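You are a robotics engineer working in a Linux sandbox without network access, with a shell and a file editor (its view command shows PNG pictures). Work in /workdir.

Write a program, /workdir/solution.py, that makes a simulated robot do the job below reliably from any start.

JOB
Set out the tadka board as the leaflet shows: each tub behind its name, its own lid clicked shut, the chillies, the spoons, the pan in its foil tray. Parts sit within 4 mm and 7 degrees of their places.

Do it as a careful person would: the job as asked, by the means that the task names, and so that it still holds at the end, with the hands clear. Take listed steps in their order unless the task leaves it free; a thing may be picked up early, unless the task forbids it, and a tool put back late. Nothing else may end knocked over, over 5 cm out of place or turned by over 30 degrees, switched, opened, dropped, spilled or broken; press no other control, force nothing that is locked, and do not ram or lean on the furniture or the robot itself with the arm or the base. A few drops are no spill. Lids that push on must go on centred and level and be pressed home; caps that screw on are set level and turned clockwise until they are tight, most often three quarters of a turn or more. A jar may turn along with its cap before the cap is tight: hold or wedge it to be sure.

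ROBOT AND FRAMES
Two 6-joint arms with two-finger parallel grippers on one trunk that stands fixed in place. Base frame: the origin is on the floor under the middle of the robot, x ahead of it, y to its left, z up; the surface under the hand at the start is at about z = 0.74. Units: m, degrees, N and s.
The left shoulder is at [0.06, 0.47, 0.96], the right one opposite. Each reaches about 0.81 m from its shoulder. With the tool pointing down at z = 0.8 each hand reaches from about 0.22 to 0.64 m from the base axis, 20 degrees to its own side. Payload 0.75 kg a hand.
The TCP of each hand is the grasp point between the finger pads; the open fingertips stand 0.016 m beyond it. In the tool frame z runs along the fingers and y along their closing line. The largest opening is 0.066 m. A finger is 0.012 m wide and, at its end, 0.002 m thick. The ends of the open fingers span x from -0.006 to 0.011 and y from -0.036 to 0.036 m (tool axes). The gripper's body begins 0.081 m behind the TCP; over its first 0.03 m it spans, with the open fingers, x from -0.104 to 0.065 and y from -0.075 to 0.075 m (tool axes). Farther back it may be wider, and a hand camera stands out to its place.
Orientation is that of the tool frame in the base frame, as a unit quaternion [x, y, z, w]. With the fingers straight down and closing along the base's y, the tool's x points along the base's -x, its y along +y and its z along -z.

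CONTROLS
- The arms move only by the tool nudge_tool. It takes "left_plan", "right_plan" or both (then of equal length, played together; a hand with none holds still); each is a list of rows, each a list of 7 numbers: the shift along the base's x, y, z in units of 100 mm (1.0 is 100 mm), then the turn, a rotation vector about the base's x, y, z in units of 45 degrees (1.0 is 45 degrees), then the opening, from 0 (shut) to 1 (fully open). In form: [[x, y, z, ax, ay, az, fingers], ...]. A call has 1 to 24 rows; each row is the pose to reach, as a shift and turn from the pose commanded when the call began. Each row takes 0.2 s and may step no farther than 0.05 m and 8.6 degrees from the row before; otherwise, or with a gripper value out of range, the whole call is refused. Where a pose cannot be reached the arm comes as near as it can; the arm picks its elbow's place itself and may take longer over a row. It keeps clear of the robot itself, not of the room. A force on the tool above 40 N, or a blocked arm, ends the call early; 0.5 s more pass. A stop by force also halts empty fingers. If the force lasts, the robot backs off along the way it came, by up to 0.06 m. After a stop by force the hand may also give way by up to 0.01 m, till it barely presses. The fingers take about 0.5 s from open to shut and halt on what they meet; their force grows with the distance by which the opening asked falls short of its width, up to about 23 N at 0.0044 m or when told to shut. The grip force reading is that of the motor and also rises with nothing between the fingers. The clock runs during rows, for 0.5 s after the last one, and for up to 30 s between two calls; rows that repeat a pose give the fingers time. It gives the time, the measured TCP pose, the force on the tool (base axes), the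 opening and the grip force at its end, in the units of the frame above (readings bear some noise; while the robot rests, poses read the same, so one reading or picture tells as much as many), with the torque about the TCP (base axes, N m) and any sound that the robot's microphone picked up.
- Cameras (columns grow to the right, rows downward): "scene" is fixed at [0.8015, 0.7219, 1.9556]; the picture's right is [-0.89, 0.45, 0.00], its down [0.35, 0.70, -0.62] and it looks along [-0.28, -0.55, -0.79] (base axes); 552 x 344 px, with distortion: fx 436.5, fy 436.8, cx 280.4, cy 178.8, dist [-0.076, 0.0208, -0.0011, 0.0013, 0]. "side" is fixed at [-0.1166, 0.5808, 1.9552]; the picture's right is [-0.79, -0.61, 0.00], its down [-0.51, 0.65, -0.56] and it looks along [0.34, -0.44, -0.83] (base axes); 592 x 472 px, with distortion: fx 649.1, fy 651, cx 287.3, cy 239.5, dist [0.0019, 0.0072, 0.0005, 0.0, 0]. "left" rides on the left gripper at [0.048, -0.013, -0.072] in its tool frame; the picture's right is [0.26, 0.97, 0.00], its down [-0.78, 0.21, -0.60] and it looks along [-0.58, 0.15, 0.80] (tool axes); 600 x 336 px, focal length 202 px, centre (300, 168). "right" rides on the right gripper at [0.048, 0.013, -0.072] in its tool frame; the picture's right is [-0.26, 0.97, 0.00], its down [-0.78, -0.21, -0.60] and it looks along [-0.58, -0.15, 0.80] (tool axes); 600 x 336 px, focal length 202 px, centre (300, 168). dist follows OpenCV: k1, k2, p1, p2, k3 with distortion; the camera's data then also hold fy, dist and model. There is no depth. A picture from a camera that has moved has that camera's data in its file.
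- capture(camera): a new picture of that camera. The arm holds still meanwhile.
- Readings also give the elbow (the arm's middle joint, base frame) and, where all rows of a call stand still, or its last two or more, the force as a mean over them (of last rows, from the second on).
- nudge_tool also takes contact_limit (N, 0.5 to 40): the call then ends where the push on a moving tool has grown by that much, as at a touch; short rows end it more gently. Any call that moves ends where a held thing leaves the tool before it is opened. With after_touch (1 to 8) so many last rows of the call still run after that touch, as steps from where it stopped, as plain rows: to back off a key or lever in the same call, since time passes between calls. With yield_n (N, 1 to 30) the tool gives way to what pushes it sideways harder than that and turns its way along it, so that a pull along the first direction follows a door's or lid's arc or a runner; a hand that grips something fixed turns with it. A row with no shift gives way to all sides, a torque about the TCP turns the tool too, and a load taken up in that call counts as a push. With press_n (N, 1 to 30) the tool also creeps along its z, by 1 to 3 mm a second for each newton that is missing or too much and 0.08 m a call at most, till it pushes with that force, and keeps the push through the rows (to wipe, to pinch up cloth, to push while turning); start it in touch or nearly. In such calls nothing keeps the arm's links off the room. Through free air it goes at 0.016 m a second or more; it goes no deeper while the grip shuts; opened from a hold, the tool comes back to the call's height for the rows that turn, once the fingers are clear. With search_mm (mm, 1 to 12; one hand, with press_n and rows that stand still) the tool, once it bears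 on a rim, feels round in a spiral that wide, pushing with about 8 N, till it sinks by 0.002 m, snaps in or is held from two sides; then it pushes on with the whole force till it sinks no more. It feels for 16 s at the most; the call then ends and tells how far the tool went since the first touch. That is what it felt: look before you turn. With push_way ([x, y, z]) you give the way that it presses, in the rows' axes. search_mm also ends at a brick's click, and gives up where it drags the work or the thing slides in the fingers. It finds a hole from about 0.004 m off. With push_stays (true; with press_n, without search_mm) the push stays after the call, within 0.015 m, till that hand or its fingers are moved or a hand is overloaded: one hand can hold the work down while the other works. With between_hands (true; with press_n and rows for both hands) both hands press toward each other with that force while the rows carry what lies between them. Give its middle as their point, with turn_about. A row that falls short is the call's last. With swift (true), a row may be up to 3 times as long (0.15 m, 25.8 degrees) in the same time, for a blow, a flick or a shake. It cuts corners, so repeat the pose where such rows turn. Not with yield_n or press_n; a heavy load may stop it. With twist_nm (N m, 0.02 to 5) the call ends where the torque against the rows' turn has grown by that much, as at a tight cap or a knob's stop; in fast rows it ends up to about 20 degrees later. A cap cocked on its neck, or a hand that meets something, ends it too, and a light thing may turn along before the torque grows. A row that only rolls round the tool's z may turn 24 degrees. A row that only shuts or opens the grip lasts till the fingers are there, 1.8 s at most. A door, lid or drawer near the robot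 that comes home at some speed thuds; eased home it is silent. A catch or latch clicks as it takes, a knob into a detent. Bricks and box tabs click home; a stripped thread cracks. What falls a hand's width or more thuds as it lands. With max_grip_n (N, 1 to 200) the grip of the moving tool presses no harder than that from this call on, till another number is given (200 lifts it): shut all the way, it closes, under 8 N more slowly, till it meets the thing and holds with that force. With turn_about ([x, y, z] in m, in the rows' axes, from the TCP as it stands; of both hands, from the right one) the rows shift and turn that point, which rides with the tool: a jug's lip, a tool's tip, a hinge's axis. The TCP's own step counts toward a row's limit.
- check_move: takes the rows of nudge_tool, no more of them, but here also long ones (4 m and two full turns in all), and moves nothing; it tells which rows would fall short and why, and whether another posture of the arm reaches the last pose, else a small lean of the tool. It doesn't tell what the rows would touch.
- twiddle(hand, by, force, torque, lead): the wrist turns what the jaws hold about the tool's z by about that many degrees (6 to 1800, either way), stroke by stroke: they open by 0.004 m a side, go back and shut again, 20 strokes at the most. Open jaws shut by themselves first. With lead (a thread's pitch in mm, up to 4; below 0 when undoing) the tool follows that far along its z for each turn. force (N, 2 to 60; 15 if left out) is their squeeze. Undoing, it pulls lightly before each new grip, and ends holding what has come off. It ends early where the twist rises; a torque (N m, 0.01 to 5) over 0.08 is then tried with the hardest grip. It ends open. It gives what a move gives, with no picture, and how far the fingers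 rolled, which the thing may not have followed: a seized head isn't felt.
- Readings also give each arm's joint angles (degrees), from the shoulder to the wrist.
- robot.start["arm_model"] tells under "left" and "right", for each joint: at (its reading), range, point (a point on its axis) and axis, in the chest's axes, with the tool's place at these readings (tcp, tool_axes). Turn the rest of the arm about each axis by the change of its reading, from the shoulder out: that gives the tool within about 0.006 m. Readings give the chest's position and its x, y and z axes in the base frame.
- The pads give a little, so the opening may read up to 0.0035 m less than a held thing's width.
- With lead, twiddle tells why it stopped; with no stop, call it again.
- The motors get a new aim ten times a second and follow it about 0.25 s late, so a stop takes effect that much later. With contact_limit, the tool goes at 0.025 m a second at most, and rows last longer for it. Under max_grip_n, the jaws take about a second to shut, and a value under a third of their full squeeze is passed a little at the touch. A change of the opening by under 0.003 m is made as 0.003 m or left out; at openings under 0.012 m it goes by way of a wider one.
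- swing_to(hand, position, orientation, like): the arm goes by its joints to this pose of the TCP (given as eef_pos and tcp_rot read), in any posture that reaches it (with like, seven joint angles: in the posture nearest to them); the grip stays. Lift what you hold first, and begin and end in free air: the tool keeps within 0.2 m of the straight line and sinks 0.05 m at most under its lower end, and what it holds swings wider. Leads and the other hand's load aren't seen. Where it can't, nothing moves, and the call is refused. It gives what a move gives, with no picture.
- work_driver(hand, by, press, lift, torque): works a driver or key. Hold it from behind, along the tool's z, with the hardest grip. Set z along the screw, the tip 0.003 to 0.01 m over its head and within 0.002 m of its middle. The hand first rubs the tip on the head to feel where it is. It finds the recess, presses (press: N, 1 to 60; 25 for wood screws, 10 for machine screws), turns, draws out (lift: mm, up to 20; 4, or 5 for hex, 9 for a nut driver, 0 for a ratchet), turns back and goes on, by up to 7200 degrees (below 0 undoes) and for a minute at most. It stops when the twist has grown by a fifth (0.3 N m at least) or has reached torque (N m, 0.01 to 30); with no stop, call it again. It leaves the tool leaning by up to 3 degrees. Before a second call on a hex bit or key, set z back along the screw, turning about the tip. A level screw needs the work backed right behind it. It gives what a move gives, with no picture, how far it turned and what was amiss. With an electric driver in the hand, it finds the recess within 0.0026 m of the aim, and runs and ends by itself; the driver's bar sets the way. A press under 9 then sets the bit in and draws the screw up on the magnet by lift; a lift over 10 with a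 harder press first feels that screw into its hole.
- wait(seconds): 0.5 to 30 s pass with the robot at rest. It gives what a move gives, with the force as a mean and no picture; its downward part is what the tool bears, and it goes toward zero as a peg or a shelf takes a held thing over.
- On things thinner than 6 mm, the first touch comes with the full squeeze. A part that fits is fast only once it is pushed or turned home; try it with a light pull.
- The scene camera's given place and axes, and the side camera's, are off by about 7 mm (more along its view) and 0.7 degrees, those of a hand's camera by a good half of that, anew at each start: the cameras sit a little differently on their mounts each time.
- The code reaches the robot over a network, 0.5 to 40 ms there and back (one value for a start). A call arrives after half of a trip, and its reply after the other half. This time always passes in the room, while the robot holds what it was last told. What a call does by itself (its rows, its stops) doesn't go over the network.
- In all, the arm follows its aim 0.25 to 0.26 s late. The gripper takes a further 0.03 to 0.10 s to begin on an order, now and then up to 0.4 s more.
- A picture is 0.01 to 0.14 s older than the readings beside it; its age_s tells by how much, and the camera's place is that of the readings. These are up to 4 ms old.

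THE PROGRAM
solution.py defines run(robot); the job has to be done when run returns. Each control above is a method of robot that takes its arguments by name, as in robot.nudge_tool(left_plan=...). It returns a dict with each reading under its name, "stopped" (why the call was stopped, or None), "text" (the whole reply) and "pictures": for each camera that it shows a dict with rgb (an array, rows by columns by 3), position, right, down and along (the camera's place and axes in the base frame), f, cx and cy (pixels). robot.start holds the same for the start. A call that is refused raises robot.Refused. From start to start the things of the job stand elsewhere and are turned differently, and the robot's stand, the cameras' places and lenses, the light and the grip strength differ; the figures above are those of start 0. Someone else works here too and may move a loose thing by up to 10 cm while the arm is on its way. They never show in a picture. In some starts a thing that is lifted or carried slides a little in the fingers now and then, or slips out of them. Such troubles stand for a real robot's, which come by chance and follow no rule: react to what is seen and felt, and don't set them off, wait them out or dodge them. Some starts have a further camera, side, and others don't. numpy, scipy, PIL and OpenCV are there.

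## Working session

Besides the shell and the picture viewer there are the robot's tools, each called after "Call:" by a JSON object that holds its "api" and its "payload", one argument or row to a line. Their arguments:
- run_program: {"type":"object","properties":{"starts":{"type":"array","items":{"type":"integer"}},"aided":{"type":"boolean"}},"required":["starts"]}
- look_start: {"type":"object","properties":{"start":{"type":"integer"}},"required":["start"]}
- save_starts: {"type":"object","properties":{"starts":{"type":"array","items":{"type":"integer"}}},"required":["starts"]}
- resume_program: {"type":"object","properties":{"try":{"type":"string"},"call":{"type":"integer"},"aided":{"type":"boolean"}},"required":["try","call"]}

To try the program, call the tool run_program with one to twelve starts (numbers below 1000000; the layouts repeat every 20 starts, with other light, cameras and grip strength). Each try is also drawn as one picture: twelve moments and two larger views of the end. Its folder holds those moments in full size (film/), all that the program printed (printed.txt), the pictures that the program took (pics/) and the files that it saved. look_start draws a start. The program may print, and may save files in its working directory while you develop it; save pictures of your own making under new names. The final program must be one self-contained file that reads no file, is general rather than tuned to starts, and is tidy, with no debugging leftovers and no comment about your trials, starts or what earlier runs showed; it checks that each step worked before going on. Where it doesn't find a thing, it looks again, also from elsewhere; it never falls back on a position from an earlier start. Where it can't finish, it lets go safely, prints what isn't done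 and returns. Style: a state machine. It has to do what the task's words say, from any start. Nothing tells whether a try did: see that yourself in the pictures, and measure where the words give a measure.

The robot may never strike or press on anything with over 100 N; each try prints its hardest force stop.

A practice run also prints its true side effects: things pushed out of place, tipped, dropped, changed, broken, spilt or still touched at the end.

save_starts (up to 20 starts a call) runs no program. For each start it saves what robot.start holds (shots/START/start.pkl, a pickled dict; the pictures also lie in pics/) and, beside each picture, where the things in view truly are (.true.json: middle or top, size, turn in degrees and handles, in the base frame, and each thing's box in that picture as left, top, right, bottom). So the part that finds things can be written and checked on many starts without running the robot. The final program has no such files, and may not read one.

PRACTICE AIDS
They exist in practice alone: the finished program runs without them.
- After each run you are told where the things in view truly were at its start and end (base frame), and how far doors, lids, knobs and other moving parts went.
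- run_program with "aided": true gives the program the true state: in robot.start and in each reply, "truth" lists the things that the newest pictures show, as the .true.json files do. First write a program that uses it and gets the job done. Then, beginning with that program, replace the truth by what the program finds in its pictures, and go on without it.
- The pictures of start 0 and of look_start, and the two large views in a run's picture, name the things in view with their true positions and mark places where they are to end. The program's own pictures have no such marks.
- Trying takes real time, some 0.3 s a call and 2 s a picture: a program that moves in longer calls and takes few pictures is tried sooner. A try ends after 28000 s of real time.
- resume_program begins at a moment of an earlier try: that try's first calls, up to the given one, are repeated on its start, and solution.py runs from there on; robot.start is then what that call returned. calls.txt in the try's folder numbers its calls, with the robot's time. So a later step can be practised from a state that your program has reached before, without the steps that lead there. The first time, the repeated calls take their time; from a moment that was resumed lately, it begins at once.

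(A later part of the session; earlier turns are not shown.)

View /workdir/view/p.png

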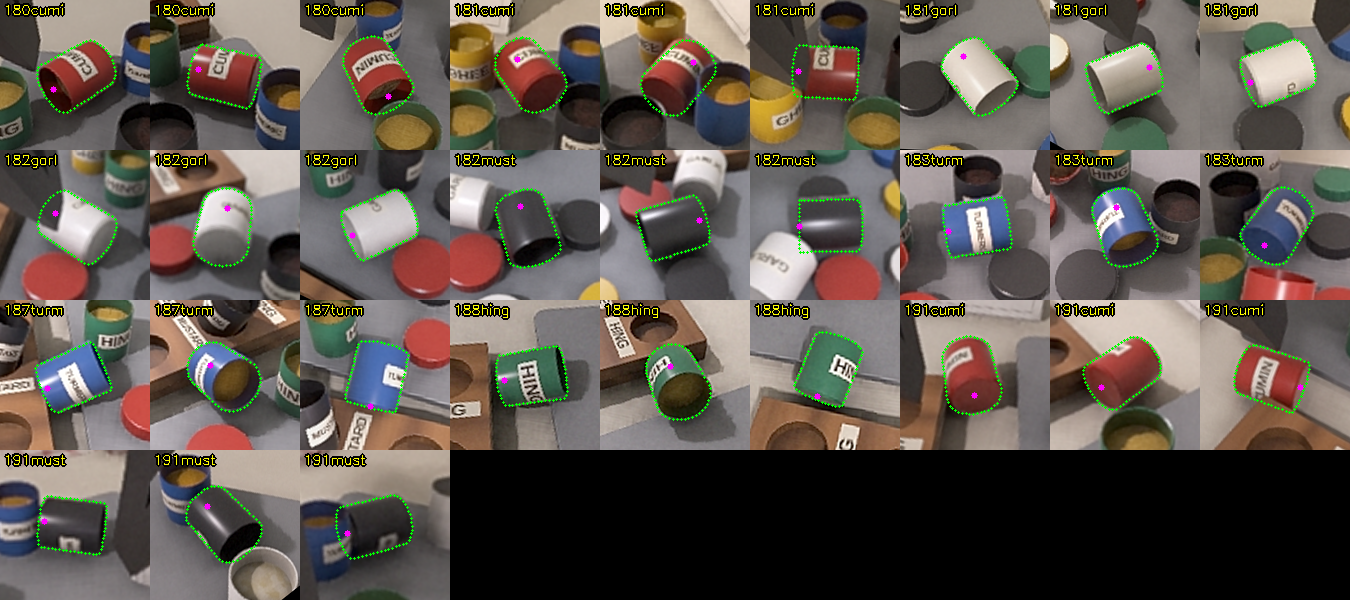

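```bash
cd /workdir/dev; python3 - <<'EOF'
from ed import sub
sub('26_','''    step = RISES
    least_share = 0.42
    grasps = [grasp for heading in ALL_ROUND
              for grasp in pinches((0, 0, 31), [heading], LEANS, 25, 6, wrap((heading - 90) * DEG) ** 2 / 6)]
''','''    END = rings(*[(radius, 0) for radius in (4, 8, 11, 14, 16.5)], count=24)
    ON_ITS_SIDE = pose((-23.85 * MM, 0, 20.75 * MM), rot_y(math.pi / 2))
    step = RISES
    least_share = 0.42
    grasps = [grasp for heading in ALL_ROUND
              for grasp in pinches((0, 0, 31), [heading], LEANS, 25, 6, wrap((heading - 90) * DEG) ** 2 / 6)]
    grasps += [Grasp(grasp.tool, 3.0) for grasp in pinches((0, 0, 29), ALL_ROUND, (-90, -48, -40, 48, 70, 95), depth=6)]
''')
sub('26_','''    def pattern(self):
''','''    @property
    def toppled(self):
        return tilt_of(self.place) > 45 * DEG

    def mouth_score(self, place, views, solids):
        """How much the views speak for the mouth being at the top: it is darker and less even than the bottom."""
        score, wall = 0.0, apply(place, self.WALL[::6, ::6].reshape(-1, 3))
        for view, (height, side) in itertools.product(views, ((0, -1), (47.7 * MM, 1))):
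            end = apply(place, self.END + height * UP)
            facing, shown = side * place[:3, 2] @ unit(view.eye - end[0]), view.sees(end, solids)
            if facing > 0.25 and shown.mean() > 0.6:
                near = wall[(wall - apply(place, self.middle)) @ unit(view.eye - end[0]) > 12 * MM]
                inside, outside = (np.log(view.sample(view.rgb, view.project(at)) + 14) for at in (end[shown], near))
                unevenness = np.ptp(np.percentile(inside, [15, 85], axis=0), axis=0).mean()
                score += side * facing * (unevenness + max(0.0, np.median(outside) - np.median(inside)) - 0.5)
        return score

    def pattern(self):
''')
sub('26_','''    any_yaw = large = False
''','''    any_yaw = large = toppled = False
''')
sub('26_','''        return [pose(height * UP) for height in (self.socket + 4 * MM, *heights)]''','''        return [pose(height * target[2, :3]) for height in (self.socket + 4 * MM, *heights)]''')
sub('40_','''def best_turned(''','''def fit_toppled(tub, spot, views, solids):
    """Fits a tub that lies on its side near this spot."""
    guesses = [pose(spot, rot_z(turn * DEG)) @ tub.ON_ITS_SIDE for turn in range(0, 180, 30)]
    fit = max((fit_thing(tub, guess, views, solids, 16, spread(12 * DEG, 7 * MM)) for guess in guesses),
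              key=lambda fit: fit.merit)
    if tub.mouth_score(fit.place, views_of(tub, fit.place, views, solids, 5), solids) < 0:
        fit.place = fit.place @ pose(2 * tub.middle, rot_x(math.pi))
    return fit


def best_turned(''')
sub('40_','''            if fits:
                fit = best_turned(''','''            doubtful += fits
            if fits:
                fit = best_turned(''')
sub('40_','''                    break
            doubtful += fits
    if best is not None:
        return best
    fits = [fit_askew(thing, fit.place, views, solids) for fit in sorted(doubtful, key=worth)[-2:]
            if isinstance(thing, Part)]
    return max((fit for fit in fits if thing.accepts(fit) and fit.share > 0.65), key=worth, default=None)''','''                    break
    doubtful.sort(key=worth, reverse=True)
    fits = []
    if best is None and isinstance(thing, Part):
        askew = (fit_askew(thing, fit.place, views, solids) for fit in doubtful[:2])
        fits += [fit for fit in askew if fit.share > 0.65]
    if best_margin < 0.15 and isinstance(thing, Tub):
        toppled = (fit_toppled(thing, fit.place[:3, 3], views, solids) for fit in doubtful[:6])
        fits += [fit for fit in toppled if fit.share > 0.55 and fit.seen > 70]
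    least = 0.0 if best is None else 1.3 * worth(best)
    return max((fit for fit in fits if thing.accepts(fit) and worth(fit) > least), key=worth, default=best)''')
sub('50_','''    def goals(self):
        goal = self.scene.board.place @ self.part.goal
        return''','''    def goals(self):
        """Its goal, however it may be turned there; a toppled part has first to be stood up anywhere."""
        goal = self.scene.board.place @ self.part.goal
        if self.part.toppled:
            spots = sorted(self.free_places(np.eye(4), 1), key=lambda spot: norm(spot[:3, 3] - self.part.centre))
            return [place for spot in (goal, *spots[:6]) for place in self.turns_of(spot, 8)]
        return''')
sub('50_','''            return self.turns_of(part.place, 12)[1:] + (self.turns_of(self.goals()[0], 12) if not part.any_yaw else [])
''','''            in_its_well = [] if part.any_yaw or part.toppled else self.turns_of(self.goals()[0], 12)
            return self.turns_of(part.place, 12)[1:] + in_its_well
''')
sub('50_','''        if rest.hidden > 0:
            return []
        places = [pose(apply(mat.place, (x, y, 9 * MM))) @ rest.attitude for mat in self.scene.mats
                  if mat.place is not None for x in np.arange(-2, 3) * 0.045 for y in np.arange(-2, 3) * 0.03]
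        return [place for spot in places if clearance(apply(spot, part.middle), self.obstacles) > 0.03
                for place in self.turns_of(spot, 12) if self.has_room(place)]
''','''        return [] if rest.hidden > 0 else self.free_places(rest.attitude, 12)

    def free_places(self, attitude, turns):
        spots = [pose(apply(mat.place, (x, y, 9 * MM))) @ attitude for mat in self.scene.mats
                 if mat.place is not None for x in np.arange(-2, 3) * 0.045 for y in np.arange(-2, 3) * 0.03]
        return [place for spot in spots if clearance(apply(spot, self.part.middle), self.obstacles) > 0.03
                for place in self.turns_of(spot, turns) if self.has_room(place)]
''')
EOF
cat > t_ly3.py <<'EOF'
from util import *
C=pickle.load(open('lycases.pkl','rb'))
for run,k,name,ns,T in C:
    j=snap(run,k); sc=j.scene; tub=[t for t in sc.tubs if t.name==name][0]; vs=[vw(run,n) for n in ns]; c=np.array(T['centre']); t0=time.time()
    Thing.__init__(tub,tub.name) if 0 else None
    tub.tools=np.array([g.tool for g in tub.grasps]); tub.liking=np.exp([-g.cost for g in tub.grasps])
    if tub.last_seen is None: continue
    sc.search(tub,vs,area_round(tub.last_seen,.15)); t1=time.time()
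    if tub.place is None: print(run[-3:],name,T['tilt'],'NONE'); continue
    pl=Planner(sc,j.arms,tub); tr=pl.plan(); p=tub.place
    s=f"{run[-3:]} {name[:4]} t{T['tilt']}->{tilt_of(p)/DEG:.0f} err {norm(tub.centre-c)/MM:.0f}"
    if tub.toppled: s+=f" mouthdir {math.atan2(p[1,2],p[0,2])/DEG:.0f} sc {tub.mouth_score(p,vs,sc.blinds(tub)):.2f} free {[int((freedom(a,p@tub.tools)>0).sum()) for a in j.arms]} ease {(pl.eases(p)>0).sum(1)}"
    if tr: tg=sc.board.place@tr.target; s+=f" | {tr.arm.hand} lean {180-tilt_of(p@tr.grasp)/DEG:.0f}->{180-tilt_of(tg@tr.grasp)/DEG:.0f} to {(tg[:3,3]/MM).round()} tilt {tilt_of(tg)/DEG:.0f}"
    print(s,f'{t1-t0:.0f}s {time.time()-t1:.0f}s')
EOF
python3 t_ly3.py
```

```text
180 hing t0->0 err 2 | right lean 20->20 to [ 531. -147.  752.] tilt 0 0s 0s
180 cumi t90->91 err 1 mouthdir 136 sc 1.37 free [0, 48] ease [ 0 10] | right lean 3->3 to [ 536. -252.  771.] tilt 91 4s 5s
181 cumi t90->87 err 4 mouthdir -159 sc 0.82 free [0, 54] ease [0 0] 4s 5s
181 garl t90->0 err 140 | right lean 20->20 to [341. -35. 752.] tilt 0 0s 1s
182 garl t90->91 err 3 mouthdir -120 sc 0.73 free [0, 47] ease [0 2] | right lean 3->3 to [ 517. -208.  771.] tilt 91 4s 6s
182 must t90->94 err 6 mouthdir -168 sc 0.46 free [0, 45] ease [0 0] 4s 7s
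183 cumi t37->30 err 4 | right lean 25->10 to [427. -39. 752.] tilt 0 4s 0s
183 turm t83->83 err 3 mouthdir -108 sc 0.59 free [0, 70] ease [0 0] 3s 11s
185 hing t0->0 err 11 | right lean 30->30 to [507. -78. 752.] tilt 0 0s 0s
185 must t0->0 err 10 | right lean 20->20 to [428. -81. 752.] tilt 0 3s 0s
187 must t30->28 err 3 | right lean 25->20 to [450. -83. 752.] tilt 0 2s 0s
187 turm t65->68 err 2 mouthdir -86 sc 0.94 free [0, 122] ease [0 9] | right lean 23->48 to [ 521. -309.  748.] tilt 0 3s 18s
188 hing t72->74 err 6 mouthdir -98 sc 0.91 free [0, 87] ease [ 0 21] | right lean 39->40 to [ 494. -122.  752.] tilt 0 2s 3s
189 garl t23->23 err 3 | right lean 31->20 to [349. -50. 752.] tilt 0 5s 1s
189 turm t0->0 err 3 | right lean 30->30 to [ 352. -122.  752.] tilt 0 1s 1s
191 cumi t89->92 err 4 mouthdir -168 sc 0.13 free [0, 48] ease [0 0] 4s 7s
191 must t90->92 err 2 mouthdir -128 sc 0.38 free [0, 52] ease [ 0 11] | right lean 5->5 to [ 558. -374.  771.] tilt 92 4s 7s
193 must t37->34 err 6 | right lean 52->20 to [411. -98. 752.] tilt 0 5s 1s
193 garl t0->0 err 5 | right lean 30->30 to [334. -23. 752.] tilt 0 0s 1s
```

```bash
cd /workdir/dev; cat > t_ly4.py <<'EOF'
from util import *
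C=[c for c in pickle.load(open('lycases.pkl','rb')) if c[4]['tilt']>=60]
good=[1,1,0,1,0,0,0,0,0,0]; rows=[]; ims=[]; keep=[]
for (run,k,name,ns,T),ok in zip(C,good):
    j=snap(run,k); sc=j.scene; tub=[t for t in sc.tubs if t.name==name][0]; vs=[vw(run,n) for n in ns]; so=sc.blinds(tub); c=np.array(T['centre'])
    g=likely_places(tub,vs,so,tub.rests[0],MAT_TOP,area_round(tub.last_seen,.15),6)
    f=max((fit_thing(tub,pose(p[:3,3],rot_z(t*DEG))@tub.ON_ITS_SIDE,vs,so,16,spread(12*DEG,7*MM)) for p in g for t in range(0,180,30)),key=lambda f:f.merit*(f.painted>.35))
    p=f.place if ok else f.place@pose(2*tub.middle,rot_x(math.pi)); keep.append(p)
    m=[fit_thing(tub,q,vs,so,0,spread(3*DEG,3*MM)).merit for q in (p,p@pose(2*tub.middle,rot_x(math.pi)))]
    lab=[sum(tub.label_scores(q,v,so) for v in vs).max() for q in (p,p@pose(2*tub.middle,rot_x(math.pi)))]
    print(run[-3:],name[:4],'merit',np.round(m),'label',np.round(lab,1),end=' ')
    for v in vs:
        for h,s in ((0,-1),(.0477,1)):
            end=apply(p,tub.END+h*UP); fc=s*p[:3,2]@unit(v.eye-end[0]); sh=v.sees(end,so)
            if fc>.2 and sh.mean()>.6:
                wall=apply(p,tub.WALL[::6,::6].reshape(-1,3)); near=wall[(wall-apply(p,tub.middle))@unit(v.eye-end[0])>.012]
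                a,b=(np.log(v.sample(v.rgb,v.project(x))+14) for x in (end[sh],near))
                d=np.median(b,0)-np.median(a,0)
                print(f"[{'M' if s>0 else 'b'} f{fc:.2f} u{np.ptp(np.percentile(a,[15,85],axis=0),axis=0).mean():.2f} d{d.mean():.2f} c{d.std():.2f}]",end='')
                Q=p@pose(h*UP); im=planeview(v,Q,-25,25,-25,25,3,.6,0); text(im,('M ' if s>0 else 'b ')+run[-3:]); ims.append(im)
    print()
sheet('p',ims,9); pickle.dump(keep,open('lytrue.pkl','wb'))
EOF
python3 t_ly4.py
```

```text
180 cumi merit [99. 93.] label [46.5 31. ] [M f0.40 u0.31 d1.05 c0.03][M f0.52 u0.82 d1.12 c0.06]
181 cumi merit [74. 79.] label [18.1 15.3] [b f0.67 u0.17 d0.84 c0.09][b f0.59 u0.15 d0.74 c0.09]
181 garl merit [102. 104.] label [0.6 0.4] [M f0.33 u0.15 d1.05 c0.03][b f0.23 u0.26 d0.67 c0.02]
182 garl merit [119. 116.] label [1.  0.2] [b f0.38 u0.23 d0.87 c0.02][b f0.70 u0.31 d0.87 c0.01][M f0.22 u0.13 d0.37 c0.00]
182 must merit [65. 64.] label [0.2 0.3] [M f0.43 u0.70 d1.16 c0.01]
183 turm merit [69. 60.] label [34.  36.9] [M f0.54 u0.50 d1.08 c0.27][b f0.54 u0.09 d0.44 c0.09]
187 turm merit [59. 59.] label [25.9 30.3] [M f0.76 u0.64 d1.01 c0.61]
188 hing merit [64. 60.] label [28.6 24.8] [M f0.77 u0.61 d0.95 c0.39]
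191 cumi merit [73. 87.] label [26.2 20.4] [b f0.68 u0.17 d0.39 c0.05][b f0.46 u0.22 d0.18 c0.06]
191 must merit [56. 57.] label [5.6 6.8] [M f0.43 u0.14 d1.26 c0.01]
```

View /workdir/view/p.png

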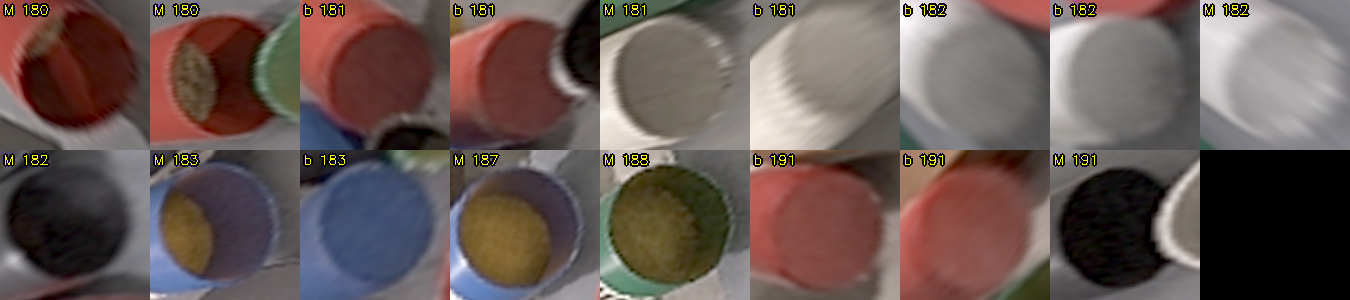

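```bash
cd /workdir/dev; python3 - <<'EOF'
from ed import sub
sub('26_','''                score += side * facing * (unevenness + max(0.0, np.median(outside) - np.median(inside)) - 0.5)''','''                darkness = (np.median(outside, 0) - np.median(inside, 0)).mean()
                score += side * facing * (unevenness + darkness - 1.2)''')
EOF
sed -n 1,39p ../src/30_arm.py | grep -n "mounts" ; cat > t_held.py <<'EOF'
from util import *
d='/workdir/runs/082_start202/pics/'
fs=sorted([f for f in glob.glob(d+'*.png') if '/000_' not in f],key=lambda f:int(os.path.basename(f).split('_')[0]))
def pic(f): p=json.load(open(f[:-4]+'.json')); p['rgb']=cv2.imread(f)[...,::-1].copy(); return p
cal=Calibration(shot(0)); P=[pic(f) for f in fs[:20] if 'right' in f]
v,f=fit_fingers(P,cal.mounts['right']); mount=inverse(f.place)@cal.mounts['right']; print(f.share)
ims=[]
for n,col,lean in ((26,'yellow',40),(30,'green',30),(31,'green',30),(33,'green',30)):
    tub=Tub(col); tool=pinch(np.array([0,0,.031]),90*DEG,lean*DEG,.006); v=View(pic(fs[n]),tool@mount); cover_fingers(v,tool,.041); tip=apply(tool,FINGERTIP); out=[]
    g,lw=tub.in_grip(tool,np.eye(4),True); f0=fit_outline([v],tub.shape,g[0],lw,tip,20,tries=3)
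    lw=spread_along(tool[:3,:3],(2,8,2),(4,.6,4))
    for turn in range(-80,81,20):
        G=twisted(np.eye(4),np.r_[tool[:3,1]*turn*DEG,0,0,0],tip)@pose((0,0,-.01))
        f=fit_outline([v],tub.shape,G,lw,tip,20,tries=2); out.append(f)
    print(n,f'{f0.share:.2f}/{f0.seen} m{f0.merit:.0f} |',' '.join(f"{to_rotvec(f.place[:3,:3])@tool[:3,1]/DEG:.0f}:{f.share:.2f}/{f.seen},m{f.merit:.0f}" for f in out))
    f=max(out,key=lambda f:f.merit); print('   tip in tub',(apply(inverse(f.place),tip)/MM).round())
    im,pr=closeup(v,tip,.1,300); dots(im,pr(tub.shape(apply(inverse(f.place),v.eye)).placed(f.place).points),1); dots(im,pr(apply(f.place,rings((20.75,47.7)))),1,(255,0,255)); ims.append(im)
sheet('p',ims,4)
EOF
python3 t_held.py
```

```text
30:    """Learns the errors of joint readings, arm bases and camera mounts, and where the board lies."""
35:        self.mounts = {hand: inverse(read_tool(hand, start)) @ read_camera(start["pictures"][hand])
1.0
26 0.86/43 m30 | -73:0.48/42,m7 -60:0.47/36,m6 -38:0.50/42,m9 -10:0.86/43,m27 -8:0.88/43,m28 8:0.40/47,m6 38:0.44/39,m6 52:0.33/45,m4 79:0.45/44,m7
   tip in tub [ 0.  6. 24.]
30 0.07/43 m0 | -76:0.44/39,m7 -59:0.45/33,m7 -41:0.49/35,m8 -24:0.19/43,m1 -2:0.06/48,m0 19:0.06/47,m0 38:0.05/42,m-0 60:0.00/46,m0 80:0.00/44,m-0
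   tip in tub [ 0.  3. 39.]
31 0.16/44 m1 | -77:0.37/38,m4 -58:0.52/31,m7 -45:0.56/32,m9 -18:0.05/44,m-0 -6:0.16/44,m-1 18:0.06/47,m0 42:0.18/39,m0 63:0.18/44,m1 81:0.15/46,m1
   tip in tub [ 0.  0. 31.]
33 0.14/43 m1 | -80:0.36/39,m3 -58:0.53/30,m6 -44:0.56/32,m8 -24:0.17/41,m-1 0:0.02/47,m0 20:0.00/47,m0 47:0.15/40,m-0 59:0.16/44,m1 80:0.20/45,m1
   tip in tub [ 0. -0. 29.]
```

View /workdir/view/p.png

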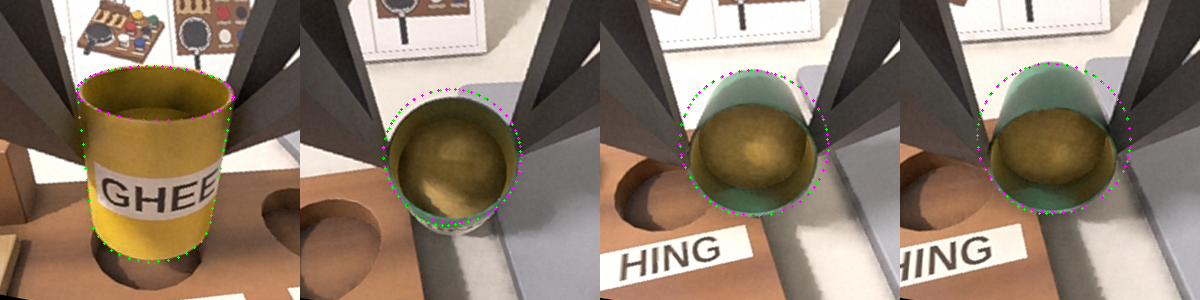

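```bash
cd /workdir/dev; python3 - <<'EOF'
s=open('t_held.py').read()
s=s.replace("for turn in range(-80,81,20):","for turn,sl in itertools.product(range(-80,81,20),(.008,.018)):").replace("pose((0,0,-.01))","pose((0,0,-sl))").replace("for f in out))","for f in sorted(out,key=lambda f:-f.merit)[:6]))")
open('t_held.py','w').write(s)
EOF
python3 t_held.py
```

```text
1.0
26 0.86/43 m30 | -8:0.91/43,m31 -10:0.86/43,m28 -28:0.59/46,m15 26:0.64/39,m14 -59:0.58/38,m10 -42:0.50/44,m9
   tip in tub [-0.  6. 24.]
30 0.07/43 m0 | -41:0.53/36,m10 -59:0.50/34,m8 -41:0.49/37,m8 -77:0.44/41,m7 -59:0.45/33,m6 -75:0.39/38,m5
   tip in tub [-0.  3. 41.]
31 0.16/44 m1 | -45:0.56/32,m10 -58:0.52/31,m7 -59:0.39/33,m5 -79:0.38/40,m4 -76:0.38/37,m4 61:0.17/46,m1
   tip in tub [ 0.  0. 31.]
33 0.14/43 m1 | -45:0.55/31,m8 -58:0.53/30,m7 -85:0.36/42,m4 -80:0.36/39,m3 -60:0.31/32,m3 59:0.18/44,m1
   tip in tub [ 0. -0. 28.]
```

View /workdir/view/p.png

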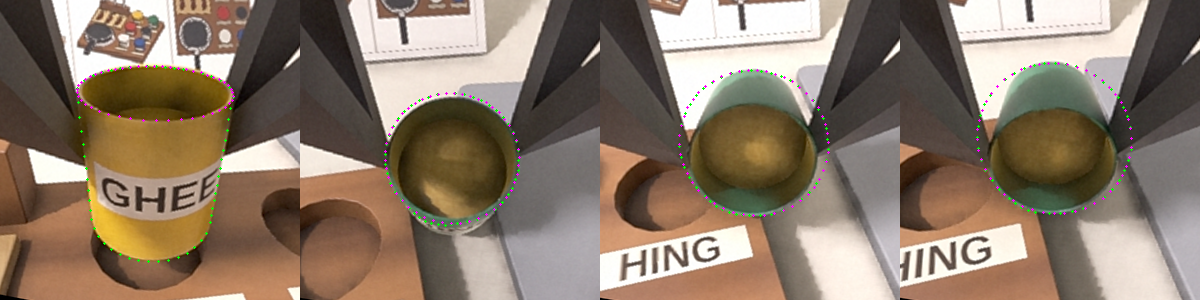

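```bash
cd /workdir/dev; python3 - <<'EOF'
from ed import sub
sub('60_','''        fit = max((fit_outline([view], part.shape, guess, leeway, tip, 20, tries=3) for guess in guesses),
                  key=lambda fit: fit.merit)
        if fit.share > 0.6 and fit.seen > 12:
            self.held = inverse(tool) @ fit.place
''','''        for sunk, least_share in ((0.0, 0.6), (SLIDE, 0.7), (1.8 * SLIDE, 0.7)):
            fit = max((fit_outline([view], part.shape, raised(guess, -sunk), leeway, tip, 20, tries=3)
                       for guess in guesses), key=lambda fit: fit.merit)
            if fit.share > 0.45 and not sunk or fit.share > least_share:
                break
        if fit.share > least_share and fit.seen > 12:
            self.held = inverse(tool) @ fit.place
''')
sub('60_','''        for sunk, least_share in ((0.0, 0.6), (SLIDE, 0.7), (1.8 * SLIDE, 0.7)):
            fit = max((fit_outline([view], part.shape, raised(guess, -sunk), leeway, tip, 20, tries=3)
                       for guess in guesses), key=lambda fit: fit.merit)
            if fit.share > 0.45 and not sunk or fit.share > least_share:
                break
        if fit.share > least_share and fit.seen > 12:
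''','''
        def best_fit(*slides):
            return max((fit_outline([view], part.shape, raised(guess, -slide), leeway, tip, 20, tries=3)
                        for guess in guesses for slide in slides), key=lambda fit: fit.merit)

        fit = best_fit(0.0)
        if lifted and fit.share < 0.55:
            slid = best_fit(SLIDE, 1.8 * SLIDE)
            fit = slid if slid.share > 0.7 else fit
        if fit.share > 0.6 and fit.seen > 12:
''')
EOF
python3 t_ly3.py | grep -v "t0->"; cat > ../exp/drops_tub.py <<'EOF'
_ALL=open
EOF
python3 - <<'EOF'
s=open('/workdir/exp/drops.py').read()
a=s.index("        t=[0,"); b=s.index("        for p in sc.parts:")
s=s[:a]+"        _ON.extend(sc.tubs); _DROP.extend(sc.tubs[i] for i in _rng.choice(6,3,replace=False))\n"+s[b:]
s=s.replace("_MAX=900","_MAX=700")
open('/workdir/exp/drops_tub.py','w').write(s)
EOF
cd ..; python3 dev/build.py dev/trace.py exp/drops_tub.py; tail -3 solution.py; grep -n "truth" dev/trace.py | head -5 | cut -c1-200
```

```text
180 cumi t90->91 err 1 mouthdir 136 sc 0.49 free [0, 48] ease [ 0 10] | right lean 3->3 to [ 536. -252.  771.] tilt 91 3s 5s
181 cumi t90->93 err 4 mouthdir 21 sc 0.31 free [0, 5] ease [0 0] 4s 4s
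181 garl t90->0 err 140 | right lean 20->20 to [341. -35. 752.] tilt 0 0s 1s
182 garl t90->89 err 3 mouthdir 60 sc 0.05 free [0, 16] ease [0 1] | right lean 1->1 to [ 517. -208.  770.] tilt 89 4s 5s
182 must t90->94 err 6 mouthdir -168 sc 0.19 free [0, 45] ease [0 0] 4s 6s
183 cumi t37->30 err 4 | right lean 25->10 to [427. -39. 752.] tilt 0 4s 0s
183 turm t83->83 err 3 mouthdir -108 sc 0.57 free [0, 70] ease [0 0] 2s 10s
187 must t30->28 err 3 | right lean 25->20 to [450. -83. 752.] tilt 0 2s 0s
187 turm t65->68 err 2 mouthdir -86 sc 0.36 free [0, 122] ease [0 9] | right lean 23->48 to [ 521. -309.  748.] tilt 0 3s 18s
188 hing t72->74 err 6 mouthdir -98 sc 0.29 free [0, 87] ease [ 0 21] | right lean 39->40 to [ 494. -122.  752.] tilt 0 2s 3s
189 garl t23->23 err 3 | right lean 31->20 to [349. -50. 752.] tilt 0 5s 1s
191 cumi t89->88 err 4 mouthdir 12 sc 0.83 free [0, 12] ease [0 0] 4s 7s
191 must t90->92 err 2 mouthdir -128 sc 0.09 free [0, 52] ease [ 0 11] | right lean 5->5 to [ 558. -374.  771.] tilt 92 4s 7s
193 must t37->34 err 6 | right lean 52->20 to [411. -98. 752.] tilt 0 5s 1s
def print(*a):
    if 'Traceback' in str(a[0]) or 'Error' in str(a[0]): builtins.print(str(a[0])[-150:])
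_MAX=700
```

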